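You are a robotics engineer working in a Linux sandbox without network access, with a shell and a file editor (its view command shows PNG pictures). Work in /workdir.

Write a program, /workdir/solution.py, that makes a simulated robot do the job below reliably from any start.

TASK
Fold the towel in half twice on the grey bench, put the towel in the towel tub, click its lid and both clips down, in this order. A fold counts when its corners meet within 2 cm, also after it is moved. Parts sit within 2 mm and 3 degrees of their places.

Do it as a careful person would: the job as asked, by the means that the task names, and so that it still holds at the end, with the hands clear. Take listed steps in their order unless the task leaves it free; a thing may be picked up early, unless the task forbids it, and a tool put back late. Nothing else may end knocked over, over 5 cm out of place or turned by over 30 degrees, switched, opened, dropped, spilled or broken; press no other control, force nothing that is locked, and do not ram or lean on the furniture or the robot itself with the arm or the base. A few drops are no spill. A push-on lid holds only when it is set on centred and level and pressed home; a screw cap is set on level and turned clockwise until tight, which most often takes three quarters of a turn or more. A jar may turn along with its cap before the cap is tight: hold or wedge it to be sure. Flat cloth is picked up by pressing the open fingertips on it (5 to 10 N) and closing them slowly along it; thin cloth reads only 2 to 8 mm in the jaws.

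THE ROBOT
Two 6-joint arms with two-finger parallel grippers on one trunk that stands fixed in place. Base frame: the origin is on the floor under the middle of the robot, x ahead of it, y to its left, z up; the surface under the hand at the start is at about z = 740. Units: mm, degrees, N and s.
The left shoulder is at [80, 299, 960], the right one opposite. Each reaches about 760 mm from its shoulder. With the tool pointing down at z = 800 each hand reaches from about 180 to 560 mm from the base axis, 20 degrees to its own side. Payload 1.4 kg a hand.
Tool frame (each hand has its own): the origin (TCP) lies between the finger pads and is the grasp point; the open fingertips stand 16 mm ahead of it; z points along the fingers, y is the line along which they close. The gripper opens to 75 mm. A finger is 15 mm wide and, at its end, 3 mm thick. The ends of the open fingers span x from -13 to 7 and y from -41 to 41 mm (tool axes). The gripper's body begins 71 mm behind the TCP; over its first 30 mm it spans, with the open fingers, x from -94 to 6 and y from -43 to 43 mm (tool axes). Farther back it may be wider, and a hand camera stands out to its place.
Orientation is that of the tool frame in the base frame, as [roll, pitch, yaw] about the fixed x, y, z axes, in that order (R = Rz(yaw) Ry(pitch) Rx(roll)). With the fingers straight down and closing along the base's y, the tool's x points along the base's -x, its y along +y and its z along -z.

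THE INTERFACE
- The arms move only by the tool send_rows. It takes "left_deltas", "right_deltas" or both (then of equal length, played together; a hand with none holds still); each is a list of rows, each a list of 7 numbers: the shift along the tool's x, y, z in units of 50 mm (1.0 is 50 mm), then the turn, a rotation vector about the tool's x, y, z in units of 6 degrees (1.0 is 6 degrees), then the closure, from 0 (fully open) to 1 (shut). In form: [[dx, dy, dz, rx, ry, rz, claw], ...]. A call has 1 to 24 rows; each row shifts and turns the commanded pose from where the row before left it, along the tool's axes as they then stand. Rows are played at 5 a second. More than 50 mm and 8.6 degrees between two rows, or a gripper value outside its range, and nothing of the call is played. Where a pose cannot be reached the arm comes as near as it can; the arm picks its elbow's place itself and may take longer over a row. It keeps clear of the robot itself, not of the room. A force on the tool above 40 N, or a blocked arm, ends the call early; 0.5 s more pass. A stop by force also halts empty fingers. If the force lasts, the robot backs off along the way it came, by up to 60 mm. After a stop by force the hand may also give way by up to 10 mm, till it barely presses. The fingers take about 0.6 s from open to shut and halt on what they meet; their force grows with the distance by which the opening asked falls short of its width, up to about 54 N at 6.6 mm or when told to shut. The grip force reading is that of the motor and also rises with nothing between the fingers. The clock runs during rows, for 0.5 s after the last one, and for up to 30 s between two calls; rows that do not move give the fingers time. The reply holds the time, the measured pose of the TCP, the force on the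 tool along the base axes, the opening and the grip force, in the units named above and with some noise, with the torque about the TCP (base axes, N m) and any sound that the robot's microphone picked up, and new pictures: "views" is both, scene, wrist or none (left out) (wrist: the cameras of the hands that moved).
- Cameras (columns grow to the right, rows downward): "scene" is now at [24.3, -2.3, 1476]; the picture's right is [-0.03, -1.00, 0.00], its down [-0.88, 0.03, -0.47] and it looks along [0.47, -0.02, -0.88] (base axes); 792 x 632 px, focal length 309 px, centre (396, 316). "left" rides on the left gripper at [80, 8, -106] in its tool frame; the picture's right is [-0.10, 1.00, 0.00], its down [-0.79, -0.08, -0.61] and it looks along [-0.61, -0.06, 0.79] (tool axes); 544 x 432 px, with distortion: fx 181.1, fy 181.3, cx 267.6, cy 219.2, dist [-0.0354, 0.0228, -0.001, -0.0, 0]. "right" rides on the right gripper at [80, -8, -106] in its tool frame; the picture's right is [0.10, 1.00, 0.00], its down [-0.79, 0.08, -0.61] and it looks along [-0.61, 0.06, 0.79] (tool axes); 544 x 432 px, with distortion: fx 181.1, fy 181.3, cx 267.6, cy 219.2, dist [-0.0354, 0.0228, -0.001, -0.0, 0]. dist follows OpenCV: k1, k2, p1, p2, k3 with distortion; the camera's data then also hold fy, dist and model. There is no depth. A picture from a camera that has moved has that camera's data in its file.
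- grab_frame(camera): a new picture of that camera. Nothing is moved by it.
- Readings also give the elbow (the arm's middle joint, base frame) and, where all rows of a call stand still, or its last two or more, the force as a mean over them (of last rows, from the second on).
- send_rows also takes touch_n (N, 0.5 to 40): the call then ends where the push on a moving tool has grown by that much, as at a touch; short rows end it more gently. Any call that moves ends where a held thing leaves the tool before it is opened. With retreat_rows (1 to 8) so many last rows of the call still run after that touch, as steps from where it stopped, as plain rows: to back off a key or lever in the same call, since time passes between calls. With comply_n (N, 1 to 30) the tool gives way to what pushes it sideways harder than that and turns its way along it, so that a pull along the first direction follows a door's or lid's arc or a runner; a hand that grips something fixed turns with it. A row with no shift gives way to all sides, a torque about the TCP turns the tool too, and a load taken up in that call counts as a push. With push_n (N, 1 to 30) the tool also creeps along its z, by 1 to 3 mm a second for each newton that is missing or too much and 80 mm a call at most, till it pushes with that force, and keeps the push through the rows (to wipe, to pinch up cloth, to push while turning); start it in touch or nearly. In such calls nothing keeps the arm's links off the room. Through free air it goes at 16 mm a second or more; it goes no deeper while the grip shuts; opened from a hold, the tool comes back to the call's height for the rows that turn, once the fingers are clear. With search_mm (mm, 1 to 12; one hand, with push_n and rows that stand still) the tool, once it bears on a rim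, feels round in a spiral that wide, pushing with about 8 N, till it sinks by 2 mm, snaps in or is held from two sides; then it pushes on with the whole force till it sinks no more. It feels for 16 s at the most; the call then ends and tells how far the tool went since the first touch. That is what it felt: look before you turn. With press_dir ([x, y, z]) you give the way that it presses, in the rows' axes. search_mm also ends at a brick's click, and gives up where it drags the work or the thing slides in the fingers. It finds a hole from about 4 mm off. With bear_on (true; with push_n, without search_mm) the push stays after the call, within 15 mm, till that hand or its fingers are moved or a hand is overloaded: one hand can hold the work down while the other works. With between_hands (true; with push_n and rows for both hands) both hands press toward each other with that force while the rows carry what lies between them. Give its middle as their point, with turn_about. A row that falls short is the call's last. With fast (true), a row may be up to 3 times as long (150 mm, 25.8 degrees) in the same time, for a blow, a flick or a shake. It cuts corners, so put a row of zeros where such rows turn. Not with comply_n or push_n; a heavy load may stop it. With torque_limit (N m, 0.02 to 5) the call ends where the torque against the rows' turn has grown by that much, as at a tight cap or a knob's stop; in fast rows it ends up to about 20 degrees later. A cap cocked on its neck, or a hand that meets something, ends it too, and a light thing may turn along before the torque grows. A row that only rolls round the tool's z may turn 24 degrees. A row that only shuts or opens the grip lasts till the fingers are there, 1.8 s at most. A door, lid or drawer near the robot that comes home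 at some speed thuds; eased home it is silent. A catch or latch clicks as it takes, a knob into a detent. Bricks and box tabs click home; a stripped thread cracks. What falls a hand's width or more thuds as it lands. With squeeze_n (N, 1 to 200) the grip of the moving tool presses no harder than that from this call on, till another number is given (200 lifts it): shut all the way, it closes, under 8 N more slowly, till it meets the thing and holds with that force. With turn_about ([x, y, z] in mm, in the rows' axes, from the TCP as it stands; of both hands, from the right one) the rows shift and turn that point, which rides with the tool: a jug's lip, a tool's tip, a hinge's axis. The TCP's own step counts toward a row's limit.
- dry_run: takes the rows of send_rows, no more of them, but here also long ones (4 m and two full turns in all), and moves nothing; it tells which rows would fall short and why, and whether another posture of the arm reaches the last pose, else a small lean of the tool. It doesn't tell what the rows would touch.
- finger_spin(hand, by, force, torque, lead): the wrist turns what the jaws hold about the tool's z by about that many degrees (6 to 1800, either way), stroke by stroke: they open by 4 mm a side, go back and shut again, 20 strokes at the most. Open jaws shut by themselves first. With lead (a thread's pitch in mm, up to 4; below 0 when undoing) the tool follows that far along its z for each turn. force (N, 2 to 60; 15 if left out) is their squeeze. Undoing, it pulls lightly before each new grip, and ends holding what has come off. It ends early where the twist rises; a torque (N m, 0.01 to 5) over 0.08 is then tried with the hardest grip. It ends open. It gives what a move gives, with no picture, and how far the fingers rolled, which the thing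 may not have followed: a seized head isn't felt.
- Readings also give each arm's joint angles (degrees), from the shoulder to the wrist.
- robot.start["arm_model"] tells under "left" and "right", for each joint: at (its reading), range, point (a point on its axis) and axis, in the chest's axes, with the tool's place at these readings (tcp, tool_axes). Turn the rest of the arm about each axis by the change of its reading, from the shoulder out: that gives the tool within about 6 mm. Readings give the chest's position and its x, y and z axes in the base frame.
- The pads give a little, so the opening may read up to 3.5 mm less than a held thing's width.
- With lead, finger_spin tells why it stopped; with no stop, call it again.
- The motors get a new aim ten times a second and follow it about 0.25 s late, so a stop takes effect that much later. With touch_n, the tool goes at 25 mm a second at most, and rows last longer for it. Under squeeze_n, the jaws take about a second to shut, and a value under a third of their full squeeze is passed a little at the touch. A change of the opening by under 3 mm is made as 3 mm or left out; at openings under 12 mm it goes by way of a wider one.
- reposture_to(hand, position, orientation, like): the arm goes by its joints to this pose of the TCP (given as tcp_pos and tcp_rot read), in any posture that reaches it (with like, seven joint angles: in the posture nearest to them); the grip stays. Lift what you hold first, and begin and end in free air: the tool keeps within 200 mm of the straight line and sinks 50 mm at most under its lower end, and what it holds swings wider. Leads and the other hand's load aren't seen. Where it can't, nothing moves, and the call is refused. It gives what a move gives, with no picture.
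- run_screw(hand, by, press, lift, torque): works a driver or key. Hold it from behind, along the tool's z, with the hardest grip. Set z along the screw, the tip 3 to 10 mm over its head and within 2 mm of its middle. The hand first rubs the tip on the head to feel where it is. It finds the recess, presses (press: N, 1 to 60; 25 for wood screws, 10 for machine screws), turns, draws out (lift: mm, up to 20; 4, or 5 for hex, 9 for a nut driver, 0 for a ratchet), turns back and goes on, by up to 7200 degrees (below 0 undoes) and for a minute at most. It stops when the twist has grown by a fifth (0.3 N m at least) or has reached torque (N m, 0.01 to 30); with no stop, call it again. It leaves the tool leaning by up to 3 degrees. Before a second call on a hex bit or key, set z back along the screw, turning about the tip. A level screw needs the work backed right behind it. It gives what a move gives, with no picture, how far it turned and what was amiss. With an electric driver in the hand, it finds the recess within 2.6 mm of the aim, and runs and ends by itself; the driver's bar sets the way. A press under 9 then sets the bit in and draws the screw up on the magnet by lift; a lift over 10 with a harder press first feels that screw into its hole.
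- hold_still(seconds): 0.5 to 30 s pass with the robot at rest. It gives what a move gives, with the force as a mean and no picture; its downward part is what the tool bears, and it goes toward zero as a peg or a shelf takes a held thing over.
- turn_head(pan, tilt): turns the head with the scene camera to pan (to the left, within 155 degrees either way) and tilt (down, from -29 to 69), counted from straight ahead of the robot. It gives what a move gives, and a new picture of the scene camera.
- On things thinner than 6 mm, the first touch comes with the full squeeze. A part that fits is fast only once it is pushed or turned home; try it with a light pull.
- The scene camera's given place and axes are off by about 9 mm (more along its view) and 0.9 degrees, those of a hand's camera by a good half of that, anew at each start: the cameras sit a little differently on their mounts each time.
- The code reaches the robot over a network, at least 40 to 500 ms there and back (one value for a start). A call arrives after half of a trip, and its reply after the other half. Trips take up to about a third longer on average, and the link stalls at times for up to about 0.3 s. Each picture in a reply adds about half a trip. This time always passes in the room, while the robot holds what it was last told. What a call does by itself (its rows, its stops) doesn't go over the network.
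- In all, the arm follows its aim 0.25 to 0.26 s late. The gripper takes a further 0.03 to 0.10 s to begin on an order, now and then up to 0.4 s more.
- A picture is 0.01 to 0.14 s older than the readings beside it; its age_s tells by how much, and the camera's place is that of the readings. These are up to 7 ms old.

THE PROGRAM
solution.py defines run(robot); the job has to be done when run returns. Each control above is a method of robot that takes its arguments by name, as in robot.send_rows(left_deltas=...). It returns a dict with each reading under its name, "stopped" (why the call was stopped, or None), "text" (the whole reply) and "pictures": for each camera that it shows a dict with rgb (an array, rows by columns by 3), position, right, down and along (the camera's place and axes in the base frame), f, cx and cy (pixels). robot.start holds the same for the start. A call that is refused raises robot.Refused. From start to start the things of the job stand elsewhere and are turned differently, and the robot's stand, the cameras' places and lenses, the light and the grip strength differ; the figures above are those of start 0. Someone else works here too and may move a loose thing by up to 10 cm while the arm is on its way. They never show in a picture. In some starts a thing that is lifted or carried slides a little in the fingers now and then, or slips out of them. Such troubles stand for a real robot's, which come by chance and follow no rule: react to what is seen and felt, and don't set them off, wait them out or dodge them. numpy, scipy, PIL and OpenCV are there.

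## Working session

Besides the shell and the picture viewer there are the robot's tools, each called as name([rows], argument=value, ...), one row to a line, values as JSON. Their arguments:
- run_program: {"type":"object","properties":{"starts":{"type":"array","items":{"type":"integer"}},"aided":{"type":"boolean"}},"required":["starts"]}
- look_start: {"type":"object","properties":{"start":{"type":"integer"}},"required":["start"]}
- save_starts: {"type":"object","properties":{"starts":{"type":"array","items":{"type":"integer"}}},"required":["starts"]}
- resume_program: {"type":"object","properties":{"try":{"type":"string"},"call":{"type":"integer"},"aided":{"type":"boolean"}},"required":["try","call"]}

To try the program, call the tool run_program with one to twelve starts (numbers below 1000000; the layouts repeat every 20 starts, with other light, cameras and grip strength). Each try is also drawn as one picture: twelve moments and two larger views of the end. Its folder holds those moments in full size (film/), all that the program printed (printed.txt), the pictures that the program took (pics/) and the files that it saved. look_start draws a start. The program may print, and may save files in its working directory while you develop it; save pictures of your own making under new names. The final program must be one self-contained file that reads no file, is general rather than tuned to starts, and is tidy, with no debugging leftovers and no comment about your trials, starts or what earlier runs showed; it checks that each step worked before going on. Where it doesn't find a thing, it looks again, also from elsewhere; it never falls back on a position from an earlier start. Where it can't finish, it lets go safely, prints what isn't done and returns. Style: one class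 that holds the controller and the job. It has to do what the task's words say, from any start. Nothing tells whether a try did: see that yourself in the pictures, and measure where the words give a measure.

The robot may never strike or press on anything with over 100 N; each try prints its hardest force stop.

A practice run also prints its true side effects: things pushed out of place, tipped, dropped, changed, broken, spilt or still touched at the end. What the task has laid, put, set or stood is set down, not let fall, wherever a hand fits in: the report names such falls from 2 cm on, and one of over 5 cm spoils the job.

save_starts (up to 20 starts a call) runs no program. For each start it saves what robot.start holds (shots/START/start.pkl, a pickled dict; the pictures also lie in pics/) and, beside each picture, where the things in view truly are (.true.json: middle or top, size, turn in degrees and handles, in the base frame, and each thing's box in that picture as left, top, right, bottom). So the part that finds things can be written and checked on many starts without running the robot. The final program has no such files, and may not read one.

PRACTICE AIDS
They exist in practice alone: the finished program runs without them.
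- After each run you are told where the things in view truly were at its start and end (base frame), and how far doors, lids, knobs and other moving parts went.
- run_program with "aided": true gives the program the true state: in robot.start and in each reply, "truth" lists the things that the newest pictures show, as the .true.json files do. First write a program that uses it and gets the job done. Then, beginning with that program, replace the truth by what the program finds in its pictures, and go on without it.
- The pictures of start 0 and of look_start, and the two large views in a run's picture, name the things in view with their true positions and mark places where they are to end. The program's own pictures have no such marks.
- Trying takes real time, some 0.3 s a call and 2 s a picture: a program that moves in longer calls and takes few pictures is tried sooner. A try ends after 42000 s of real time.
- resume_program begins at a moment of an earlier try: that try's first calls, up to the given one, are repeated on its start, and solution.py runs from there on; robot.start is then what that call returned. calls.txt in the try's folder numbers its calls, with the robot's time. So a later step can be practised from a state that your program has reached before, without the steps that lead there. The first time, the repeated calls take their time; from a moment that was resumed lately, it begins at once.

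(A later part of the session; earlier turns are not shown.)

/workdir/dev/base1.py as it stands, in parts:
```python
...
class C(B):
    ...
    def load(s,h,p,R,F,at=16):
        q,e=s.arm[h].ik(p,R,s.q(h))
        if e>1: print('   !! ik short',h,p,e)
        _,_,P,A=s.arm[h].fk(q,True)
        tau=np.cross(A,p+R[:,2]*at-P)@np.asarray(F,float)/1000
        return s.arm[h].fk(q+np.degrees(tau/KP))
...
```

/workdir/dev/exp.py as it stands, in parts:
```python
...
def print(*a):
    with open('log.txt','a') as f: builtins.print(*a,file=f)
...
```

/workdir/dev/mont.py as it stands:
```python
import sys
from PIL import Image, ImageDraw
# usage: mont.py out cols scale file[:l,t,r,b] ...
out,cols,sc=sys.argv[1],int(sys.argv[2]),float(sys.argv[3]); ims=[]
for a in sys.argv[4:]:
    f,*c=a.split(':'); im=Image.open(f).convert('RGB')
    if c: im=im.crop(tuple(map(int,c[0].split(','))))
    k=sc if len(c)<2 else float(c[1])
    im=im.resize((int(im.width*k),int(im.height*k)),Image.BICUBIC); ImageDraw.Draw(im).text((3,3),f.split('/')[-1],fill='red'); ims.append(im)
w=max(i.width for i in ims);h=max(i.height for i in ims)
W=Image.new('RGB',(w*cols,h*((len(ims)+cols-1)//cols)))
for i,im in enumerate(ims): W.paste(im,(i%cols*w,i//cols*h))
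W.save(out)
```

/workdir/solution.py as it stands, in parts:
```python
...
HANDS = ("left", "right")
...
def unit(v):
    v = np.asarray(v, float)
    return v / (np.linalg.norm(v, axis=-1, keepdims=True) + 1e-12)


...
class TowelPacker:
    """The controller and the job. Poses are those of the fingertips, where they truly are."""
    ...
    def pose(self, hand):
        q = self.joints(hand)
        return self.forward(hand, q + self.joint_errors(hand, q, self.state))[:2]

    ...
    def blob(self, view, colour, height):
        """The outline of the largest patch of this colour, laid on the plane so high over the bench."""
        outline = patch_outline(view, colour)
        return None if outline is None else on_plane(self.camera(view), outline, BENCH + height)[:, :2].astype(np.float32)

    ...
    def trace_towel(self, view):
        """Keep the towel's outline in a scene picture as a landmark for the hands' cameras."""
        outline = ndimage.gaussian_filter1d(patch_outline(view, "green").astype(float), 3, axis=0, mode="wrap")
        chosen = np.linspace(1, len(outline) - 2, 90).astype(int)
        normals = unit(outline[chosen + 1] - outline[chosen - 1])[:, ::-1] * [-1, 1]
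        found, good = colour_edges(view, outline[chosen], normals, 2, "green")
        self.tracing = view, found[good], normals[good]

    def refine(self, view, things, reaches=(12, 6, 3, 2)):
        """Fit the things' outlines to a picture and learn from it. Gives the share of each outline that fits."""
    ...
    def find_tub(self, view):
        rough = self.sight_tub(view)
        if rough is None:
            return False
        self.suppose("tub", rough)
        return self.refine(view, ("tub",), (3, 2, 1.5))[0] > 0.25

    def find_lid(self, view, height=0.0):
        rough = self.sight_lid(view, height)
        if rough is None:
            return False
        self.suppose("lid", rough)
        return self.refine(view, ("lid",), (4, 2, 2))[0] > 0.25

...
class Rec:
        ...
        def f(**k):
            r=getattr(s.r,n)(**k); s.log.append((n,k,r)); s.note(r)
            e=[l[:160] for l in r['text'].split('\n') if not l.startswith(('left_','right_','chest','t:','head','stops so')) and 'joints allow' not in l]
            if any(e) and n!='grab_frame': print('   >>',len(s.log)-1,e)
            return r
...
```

View /workdir/pics/z.png

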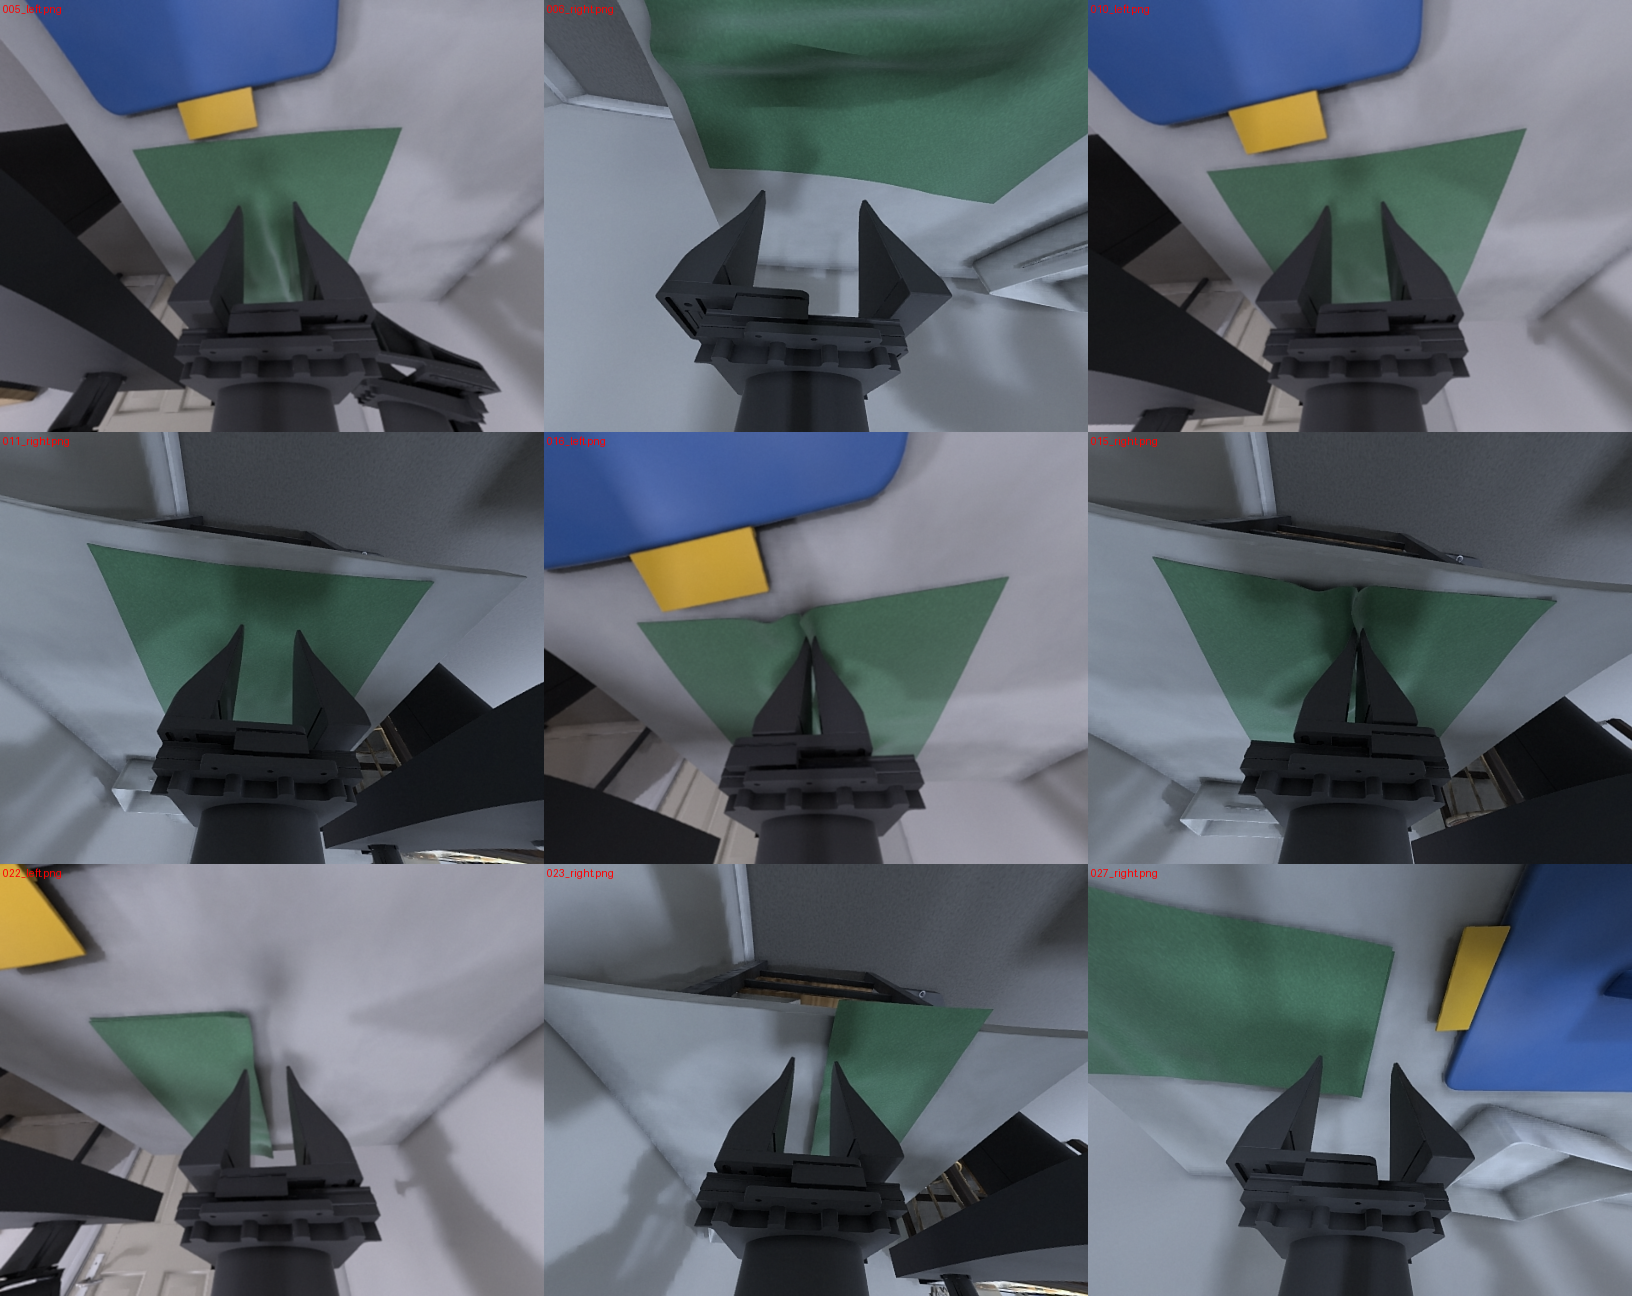

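View /workdir/pics/z2.png

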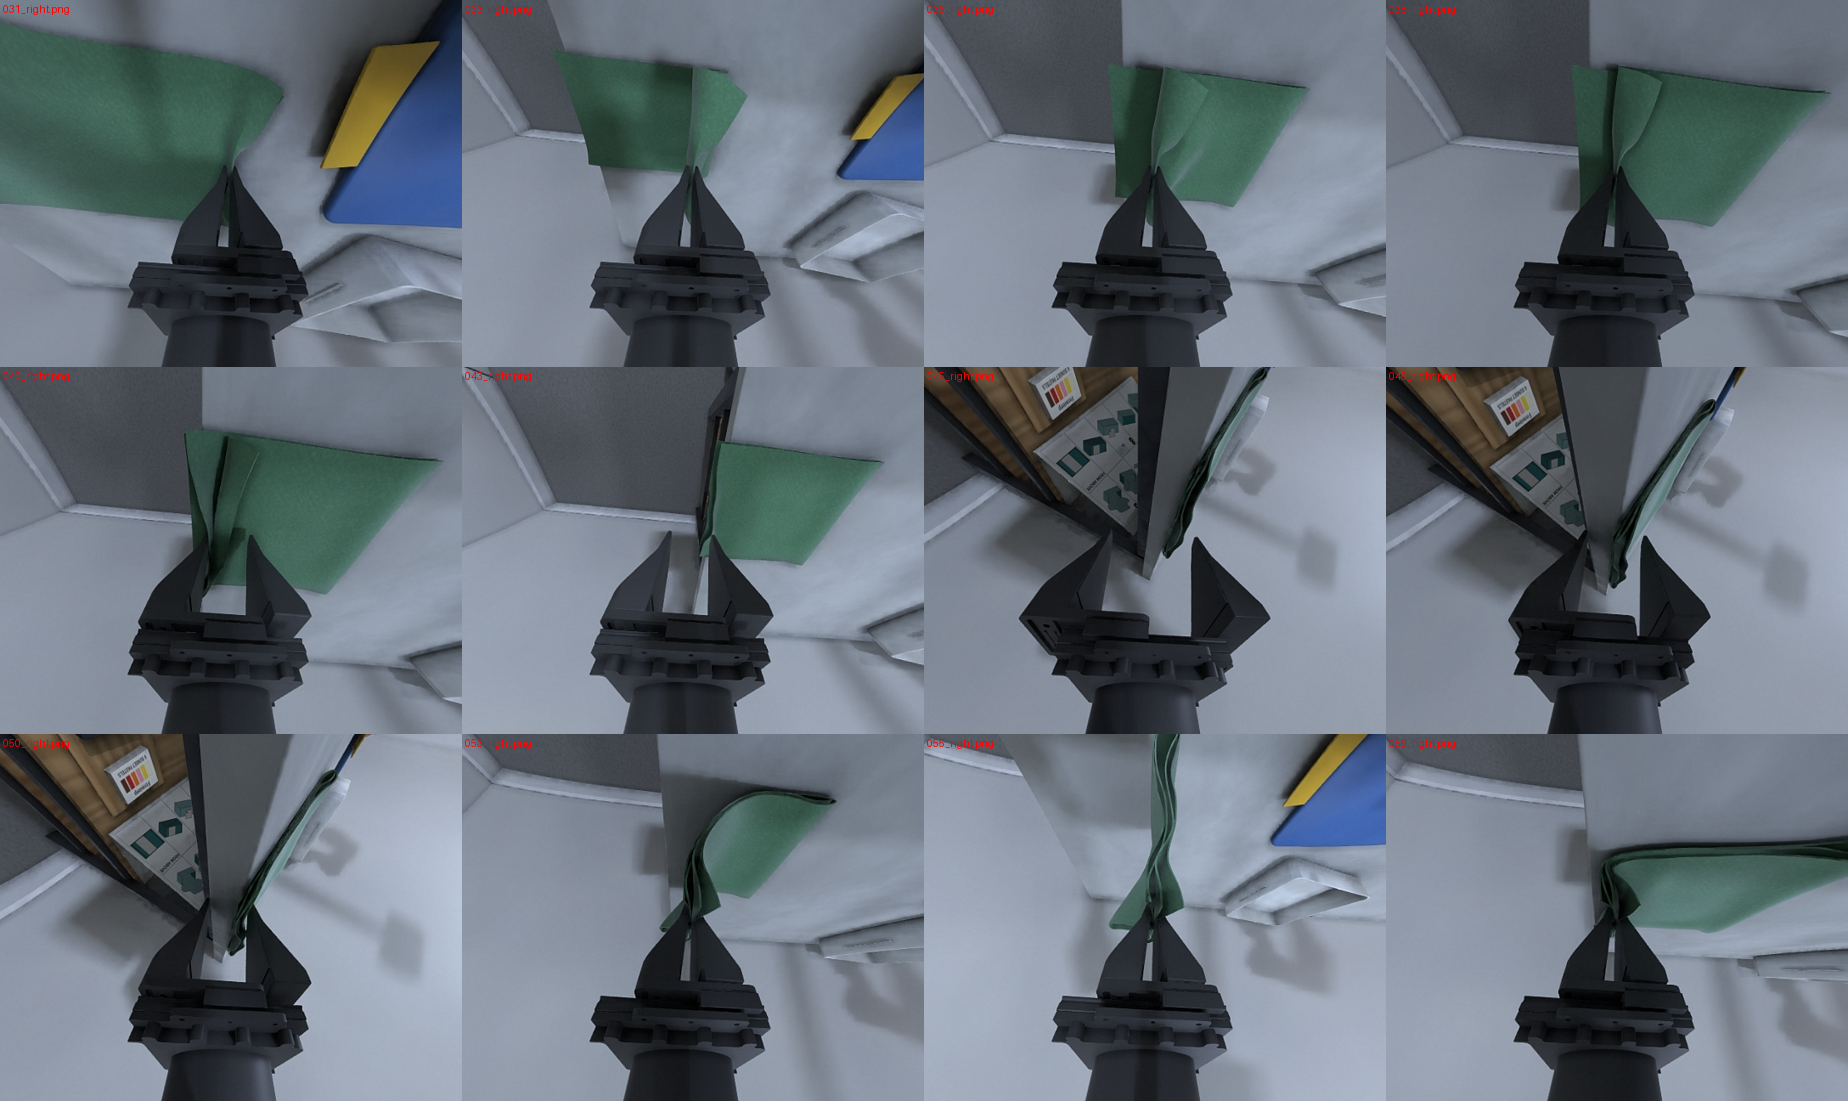

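View /workdir/runs/012_start0/film.png

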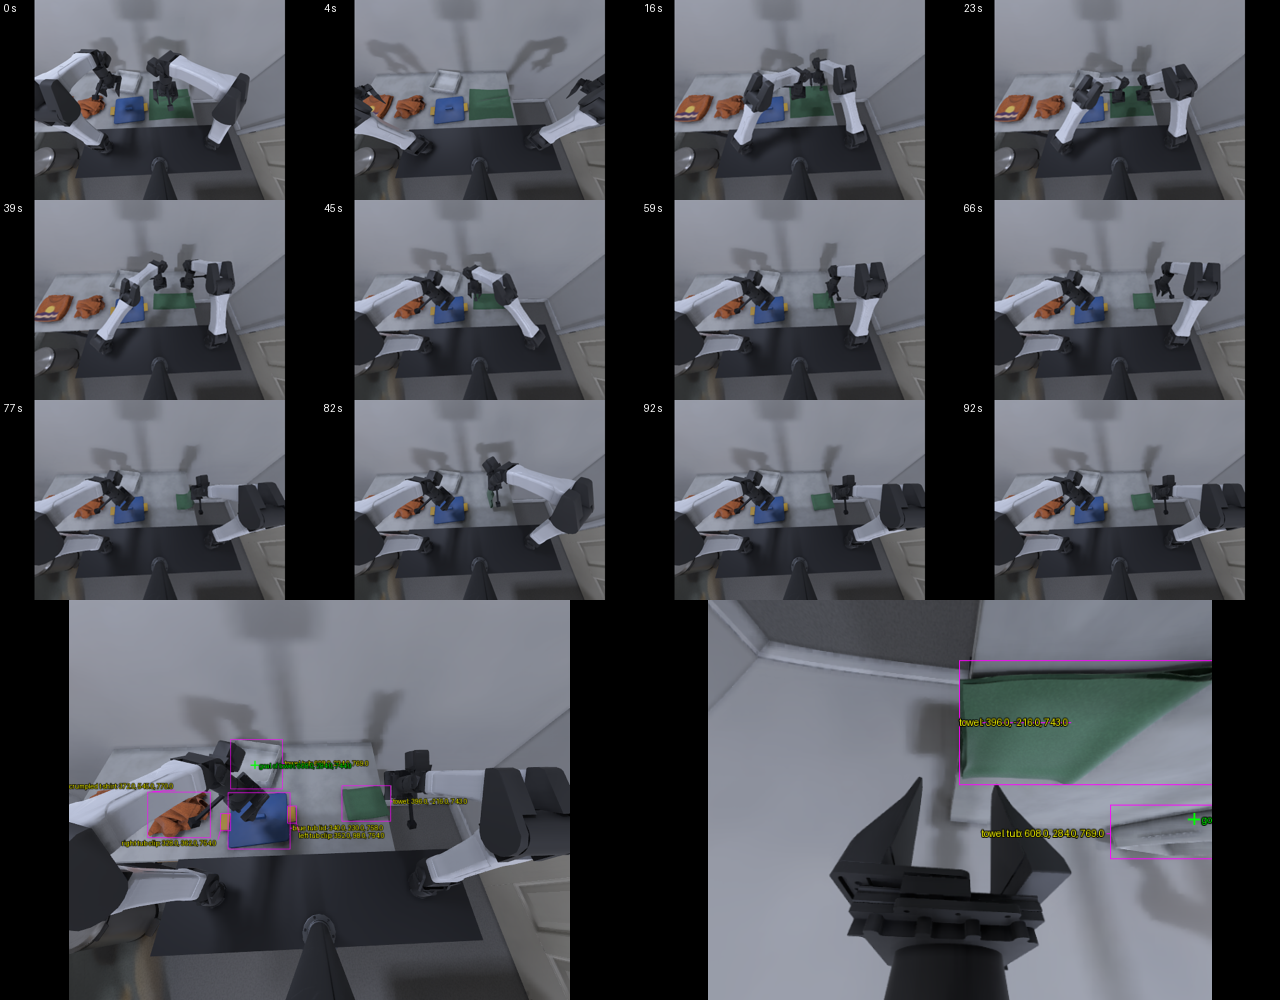

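```bash
cd /workdir/dev; cat > b1.py <<'E'
import pickle,numpy as np,json
np.set_printoptions(precision=2,suppress=True,linewidth=200)
for s in (0,36):
    L=pickle.load(open(f'../runs/012_start{s}/log.pkl','rb'))[0]
    for i,(n,k,r) in enumerate(L):
        if n=='send_rows' and ((s==0 and 35<=i<=41) or (s==36 and 20<=i<=26)):
            print(s,i,r['t'],[round(75*(1-x[6])) for x in k['right_deltas']][-6:],r['right_opening'],r['right_grip_force'],r['right_wrist_force'],r['right_tcp_pos'],r['stopped'],r['right_joint angles'])
        elif n=='grab_frame' and s==0 and i==40: print(r.keys(), r['text'][:300])
print('start ye xf | towel c0..c3 | lid | tub')
for s in range(20):
    T={x['name']:x for x in json.load(open(f'../shots/{s}/pics/000_scene.true.json'))}
    b=T['grey bench']['top']; l=T['blue tub lid']; t=T['towel tub']; c=np.array(T['towel']['own_corners'])[:,:2]
    ye=b[1]-640
    print(s,int(ye),int(b[0]-270),'|',(c-[0,ye]).astype(int).tolist(),'|',int(l['centre'][0]),int(l['centre'][1]-ye),int(l['yaw']),'|',int(t['centre'][0]),int(t['centre'][1]-ye),int(t['yaw']),'| shirt',[int(v) for v in np.array(T['crumpled t-shirt']['centre'][:2])-[0,ye]] if 'crumpled t-shirt' in T else '')
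print(T['towel tub'],T['left tub clip'],T['grey bench'],T['towel'])
E
python3 b1.py; cd ..; python3 dev/mont.py pics/z.png 4 0.8 $(for s in 1 4 6 12 16 20 21 24 26 32 36; do ls runs/012_start$s/pics/*right.png | sed -n 3p; done) runs/011_start7/film.png:60,600,580,1000
```

```text
0 35 69.1 [66, 71, 75, 75, 75, 75] 74.7 0.0 [-1.6, 1.9, 2.8] [377.8, -348.8, 742.9] None [-36.5, 55.3, 0.0, 112.6, 20.4, 20.9, -20.5]
0 37 71.8 [75, 75, 75, 62, 50, 50] 50.5 1.5 [1.0, 0.2, -4.8] [373.7, -300.6, 743.4] None [-29.1, 49.7, 0.0, 126.9, -5.5, 23.4, -1.9]
0 39 73.8 [30, 15, 0, 0] 35.6 53.8 [2.4, 2.1, -7.7] [373.0, -305.9, 738.1] None [-29.9, 50.9, 0.0, 125.2, -2.7, 23.6, -4.6]
dict_keys(['stopped', 'text', 'taken', 'truth', 'pictures']) taken
0 41 77.1 [0, 0, 0, 0, 0, 0] 4.0 54.5 [2.9, -0.8, -0.4] [373.3, -266.9, 830.1] None [5.8, 5.0, 0.0, 138.6, 7.5, 91.5, 7.2]
36 20 47.5 [66, 70, 75, 75, 75, 75] 74.8 0.0 [-0.4, 0.3, 2.2] [398.9, -345.4, 740.6] None [-33.8, 57.3, 0.0, 107.7, 20.8, 20.8, -17.3]
36 22 50.0 [75, 75, 75, 62, 50, 50] 50.8 2.0 [3.7, -2.1, -9.5] [394.4, -296.7, 739.8] None [-26.6, 51.8, 0.0, 122.1, -5.4, 23.7, 0.8]
36 24 51.7 [30, 15, 0, 0] 36.1 50.3 [3.0, 3.7, -9.0] [394.3, -301.5, 733.6] None [-27.1, 53.0, 0.0, 120.4, -2.5, 24.4, -1.4]
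36 26 56.0 [0, 0, 0, 0, 0, 0] 2.4 50.1 [-4.4, -2.6, -2.1] [394.9, -145.1, 884.4] None [23.4, 16.4, 0.0, 107.7, 37.5, 92.8, 23.2]
start ye xf | towel c0..c3 | lid | tubTraceback (most recent call last):
  File "/workdir/dev/b1.py", line 11, in <module>
    T={x['name']:x for x in json.load(open(f'../shots/{s}/pics/000_scene.true.json'))}
       ~^^^^^^^^
TypeError: string indices must be integers, not 'str'
```

View /workdir/pics/z.png

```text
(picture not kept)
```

```bash
cd /workdir/dev; cat > b1.py <<'E'
import pickle,numpy as np,json
np.set_printoptions(precision=2,suppress=True,linewidth=200)
print('start ye xf | towel c0..c3 | lid | tub')
for s in range(20):
    J=json.load(open(f'../shots/{s}/pics/000_scene.true.json'))
    if s==0: print(J.keys())
    T={x['name']:x for x in [v for v in J.values() if isinstance(v,list)][0]}
    b=T['grey bench']['top']; l=T['blue tub lid']; t=T['towel tub']; c=np.array(T['towel']['own_corners'])[:,:2]
    ye=b[1]-640
    print(s,int(ye),int(b[0]-270),'|',(c-[0,ye]).astype(int).tolist(),'|',int(l['centre'][0]),int(l['centre'][1]-ye),int(l['yaw']),'|',int(t['centre'][0]),int(t['centre'][1]-ye),int(t['yaw']),'| shirt',[int(v) for v in np.array(T['crumpled t-shirt']['centre'][:2])-[0,ye]] if 'crumpled t-shirt' in T else '')
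print(T['towel tub'],T['left tub clip'],T['grey bench'],T['towel'])
E
python3 b1.py; cd ..; P=runs/012_start0/pics; python3 dev/mont.py pics/z.png 3 2.4 $P/045_right.png:180,60,400,300 $P/048_right.png:180,60,400,300 $P/050_right.png:180,60,400,300
```

```text
start ye xf | towel c0..c3 | lid | tub
dict_keys(['time_s', 'things'])
0 -290 199 | [[247, 8], [527, 9], [538, 360], [243, 361]] | 340 520 95 | 608 574 -103 | shirt [372, 835]
1 -290 199 | [[247, 8], [527, 9], [538, 360], [243, 361]] | 337 544 -92 | 600 531 -95 | shirt [372, 835]
2 -390 149 | [[197, 8], [477, 9], [488, 360], [193, 361]] | 284 571 -87 | 569 510 92 | shirt [322, 835]
3 -390 249 | [[319, 2], [600, 1], [613, 352], [318, 355]] | 389 545 -90 | 652 544 69 | shirt [422, 835]
4 -340 199 | [[247, 8], [527, 9], [538, 360], [243, 361]] | 336 510 -86 | 599 501 96 | shirt [372, 835]
5 -240 249 | [[253, 32], [532, 13], [568, 363], [273, 385]] | 380 569 -95 | 672 618 -8 | shirt [422, 835]
6 -340 199 | [[247, 8], [527, 9], [538, 360], [243, 361]] | 332 513 -92 | 614 500 168 | shirt [372, 835]
7 -340 199 | [[247, 8], [527, 9], [538, 360], [243, 361]] | 339 496 -94 | 595 478 -3 | shirt [372, 835]
8 -340 199 | [[268, 54], [549, 51], [564, 402], [269, 407]] | 335 550 -97 | 602 606 -3 | shirt [372, 835]
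9 -240 249 | [[327, 30], [607, 19], [634, 369], [339, 383]] | 384 593 -88 | 657 571 -100 | shirt [422, 835]
10 -340 199 | [[258, -3], [539, -3], [550, 348], [255, 350]] | 340 502 -87 | 584 533 93 | shirt [372, 835]
11 -340 249 | [[324, 0], [605, 10], [604, 362], [309, 353]] | 387 518 -91 | 653 530 -9 | shirt [422, 835]
12 -290 199 | [[204, 20], [483, -2], [522, 347], [228, 372]] | 350 519 -92 | 602 603 -81 | shirt [372, 835]
13 -240 249 | [[252, 41], [532, 25], [564, 375], [270, 393]] | 387 536 -92 | 643 568 -7 | shirt [422, 835]
14 -340 249 | [[266, 19], [546, 10], [569, 361], [274, 372]] | 380 549 -91 | 643 543 -171 | shirt [422, 835]
15 -340 299 | [[375, 8], [656, 8], [667, 360], [372, 361]] | 429 525 -84 | 696 591 6 | shirt [472, 835]
16 -290 199 | [[253, -4], [534, -2], [543, 349], [248, 349]] | 336 521 84 | 600 557 -85 | shirt [372, 835]
17 -390 199 | [[268, 62], [547, 33], [594, 381], [301, 413]] | 346 546 -89 | 607 576 -84 | shirt [372, 835]
18 -190 249 | [[305, 20], [585, 0], [621, 350], [327, 372]] | 390 539 -89 | 646 599 -101 | shirt 
19 -390 199 | [[233, 18], [513, 28], [513, 379], [218, 371]] | 355 539 -92 | 620 544 -92 | shirt [372, 835]
{'name': 'towel tub', 'centre': [620.0, 154.0, 769.0], 'size': [226.0, 210.0, 58.0], 'yaw': -92.0, 'tilt': 0, 'foot_top_z': [740.0, 798.0], 'box': [282, 221, 353, 295]} {'name': 'left tub clip', 'centre': [359.0, 282.0, 754.0], 'handles': [[360.0, 294.0, 756.0]], 'moves': 'turns', 'axis': [1.0, -0.03, 0.0], 'pivot': [359.0, 268.0, 750.0], 'now': 99.9, 'shut_open': [0.0, 100.0], 'box': [248, 338, 266, 366]} {'name': 'grey bench', 'top': [469.0, 250.0, 740.0], 'size': [1280.0, 540.0], 'yaw': -90.0} {'name': 'towel', 'centre': [370.0, -190.0, 742.0], 'corners': [[513.0, -11.0, 741.0], [218.0, -19.0, 741.0], [233.0, -372.0, 743.0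], [513.0, -362.0, 741.0]], 'top_z': 764.0, 'own_corners': [[233.0, -372.0, 743.0], [513.0, -362.0, 741.0], [513.0, -11.0, 741.0], [218.0, -19.0, 741.0]], 'lies_open': 0.94, 'box': [374, 278, 535, 397]}
```

View /workdir/pics/z.png

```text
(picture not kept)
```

```bash
cd /workdir/dev; cat > off.py <<'E'
import pickle,numpy as np,sys,importlib.util
np.set_printoptions(precision=1,suppress=True,linewidth=200)
def load(path):
    sp=importlib.util.spec_from_file_location('sol',path); S=importlib.util.module_from_spec(sp); sp.loader.exec_module(S); return S
class Run:
    def __init__(s,S,d):
        s.L,s.snaps=pickle.load(open(f'/workdir/runs/{d}/log.pkl','rb')); s.start=s.L[0][2]; s.Refused=Exception; s.b=S.TowelPacker(s)
    def at(s,i):
        s.b.reply=next(r for n,_,r in s.L[i::-1] if n!='grab_frame')
    def view(s,i,name=None):
        s.at(i); P=s.L[i][2]['pictures']; name=name or list(P)[0]; return s.b.view(name,P[name])
    def truth(s,i,name):
        return next(x for _,_,r in s.L[i::-1] for x in r.get('truth') or [] if x['name']==name)
    def corners(s,i): return np.array(s.truth(i,'towel')['own_corners'])
E
cat > b2.py <<'E'
from off import *
import cv2
S=load('/workdir/runs/012_start0/solution.py'); globals().update({k:v for k,v in vars(S).items() if k!='print' and not k.startswith('__')})
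def side(b,v,h):
    o=b.blob(v,'green',1.5).astype(float); s=1 if h=='left' else -1
    return np.array([o[(o@[d,s]).argmax()] for d in(-1,1)])
for s in (0,1,20,21,16,36,12,4,32,24,6,26):
    r=Run(S,f'012_start{s}'); b=r.b
    V=[r.view(0,h) for h in HANDS]; v=r.view(2); b.find_lid(v); b.find_tub(v); b.trace_towel(v)
    for w in V: b.refine(w,('lid','towel'),(40,25,15,8,4,2))
    G=[i for i,x in enumerate(r.L) if x[0]=='grab_frame']
    for i in G[1:3]: b.refine(r.view(i),('lid','towel'),(25,15,8,4,2))
    out=[]
    for i in G[3:7]:
        w=r.view(i); h=w['name']; c=side(b,w,h); t=r.corners(i)[[3,2] if h=='left' else [0,1],:2]; p=b.pose(h)[0]; u=unit(c[1]-c[0])
        out.append('%s len%4.0f(%3.0f) mid%5.1f off%5.1f,%5.1f z%5.1f'%(h[0],np.linalg.norm(c[1]-c[0]),np.linalg.norm(t[1]-t[0]),(p[:2]-c.mean(0))@u,*(c-t).mean(0),p[2]-740))
    print(s,' | '.join(sorted(out[:2])+sorted(out[2:])))
E
python3 b2.py
```

```text
0 l len 295(296) mid -3.4 off  3.3,  0.6 z 52.5 | r len 297(297) mid -4.0 off  4.9,  2.5 z 49.8 | l len 256(260) mid -1.5 off  2.1,  0.8 z  2.2 | r len 261(261) mid  1.4 off  2.1,  1.7 z  1.6
1 l len 296(297) mid -4.1 off  3.5,  0.3 z 52.4 | r len 297(294) mid -2.3 off  3.6,  0.3 z 49.4 | l len 260(261) mid -2.1 off  2.1,  0.2 z  3.1 | r len 264(262) mid  1.5 off  2.5,  1.2 z  2.8
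20 l len 294(296) mid -2.0 off  3.5,  0.7 z 54.0 | r len 296(295) mid -1.9 off  4.0,  2.2 z 50.3 | l len 258(260) mid -1.3 off  2.1,  0.2 z  2.2 | r len 130(262) mid-67.6 off 69.2,  8.5 z  2.9
21 l len 295(296) mid -3.4 off  2.8,  0.3 z 53.4 | r len 295(295) mid -2.8 off  2.2, -0.3 z 50.1 | l len 257(260) mid -1.8 off  1.7,  0.2 z  2.4 | r len 130(261) mid-66.0 off 66.6,  6.4 z  2.6
16 l len 295(296) mid -5.0 off 15.5, -5.1 z 53.6 | r len 299(295) mid -1.4 off 10.7, -5.0 z 50.0 | l len 261(263) mid -1.4 off 13.8, -5.7 z  3.1 | r len 264(263) mid  0.5 off  8.2, -3.7 z  2.6
36 l len 294(295) mid -4.3 off 15.9, -4.0 z 52.8 | r len 296(295) mid  0.3 off 10.4, -3.8 z 49.7 | l len 258(261) mid -1.0 off 14.0, -4.4 z  2.0 | r len 263(262) mid  0.8 off  9.2, -2.8 z  2.0
12 l len 294(296) mid -8.1 off -0.2, -7.2 z 52.1 | r len 299(296) mid  3.5 off-13.2, -8.6 z 50.9 | l len 242(244) mid -3.1 off -1.3, -6.8 z  2.8 | r len 245(245) mid  4.3 off-16.4, -8.5 z  2.5
4 l len 292(296) mid -5.3 off 13.4, -1.0 z 53.9 | r len 294(294) mid -0.7 off  9.1, -6.8 z 49.2 | l len 259(265) mid-13.0 off 13.2, -1.8 z  1.7 | r len 263(262) mid  0.6 off  7.4, -5.2 z  2.3
32 l len 293(295) mid -9.5 off  2.5, -8.3 z 53.5 | r len 298(296) mid  6.0 off-12.7,-10.7 z 49.2 | l len 260(264) mid-12.2 off  1.9, -7.4 z  1.9 | r len 260(261) mid 14.0 off-15.6,-10.9 z  2.5
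24 l len 295(295) mid -5.2 off 16.0, -2.0 z 53.6 | r len 295(295) mid  0.6 off 10.6, -3.4 z 48.4 | l len 259(261) mid -1.6 off 15.3, -2.5 z  2.7 | r len 128(262) mid-67.2 off 75.9,  2.4 z  1.7
6 l len 295(297) mid -5.1 off  7.5,  0.7 z 53.1 | r len 295(294) mid -1.0 off  6.5, -1.5 z 49.9 | l len 258(261) mid -2.1 off  4.0, -0.7 z  2.1 | r len 262(260) mid  1.2 off  6.1,  0.2 z  2.6
26 l len 294(295) mid -4.3 off  7.1,  1.2 z 53.6 | r len 297(295) mid -3.4 off  8.7, -1.7 z 49.9 | l len 258(262) mid -1.9 off  5.7,  0.7 z  1.9 | r len 263(261) mid  1.0 off  6.5,  0.1 z  3.0
```

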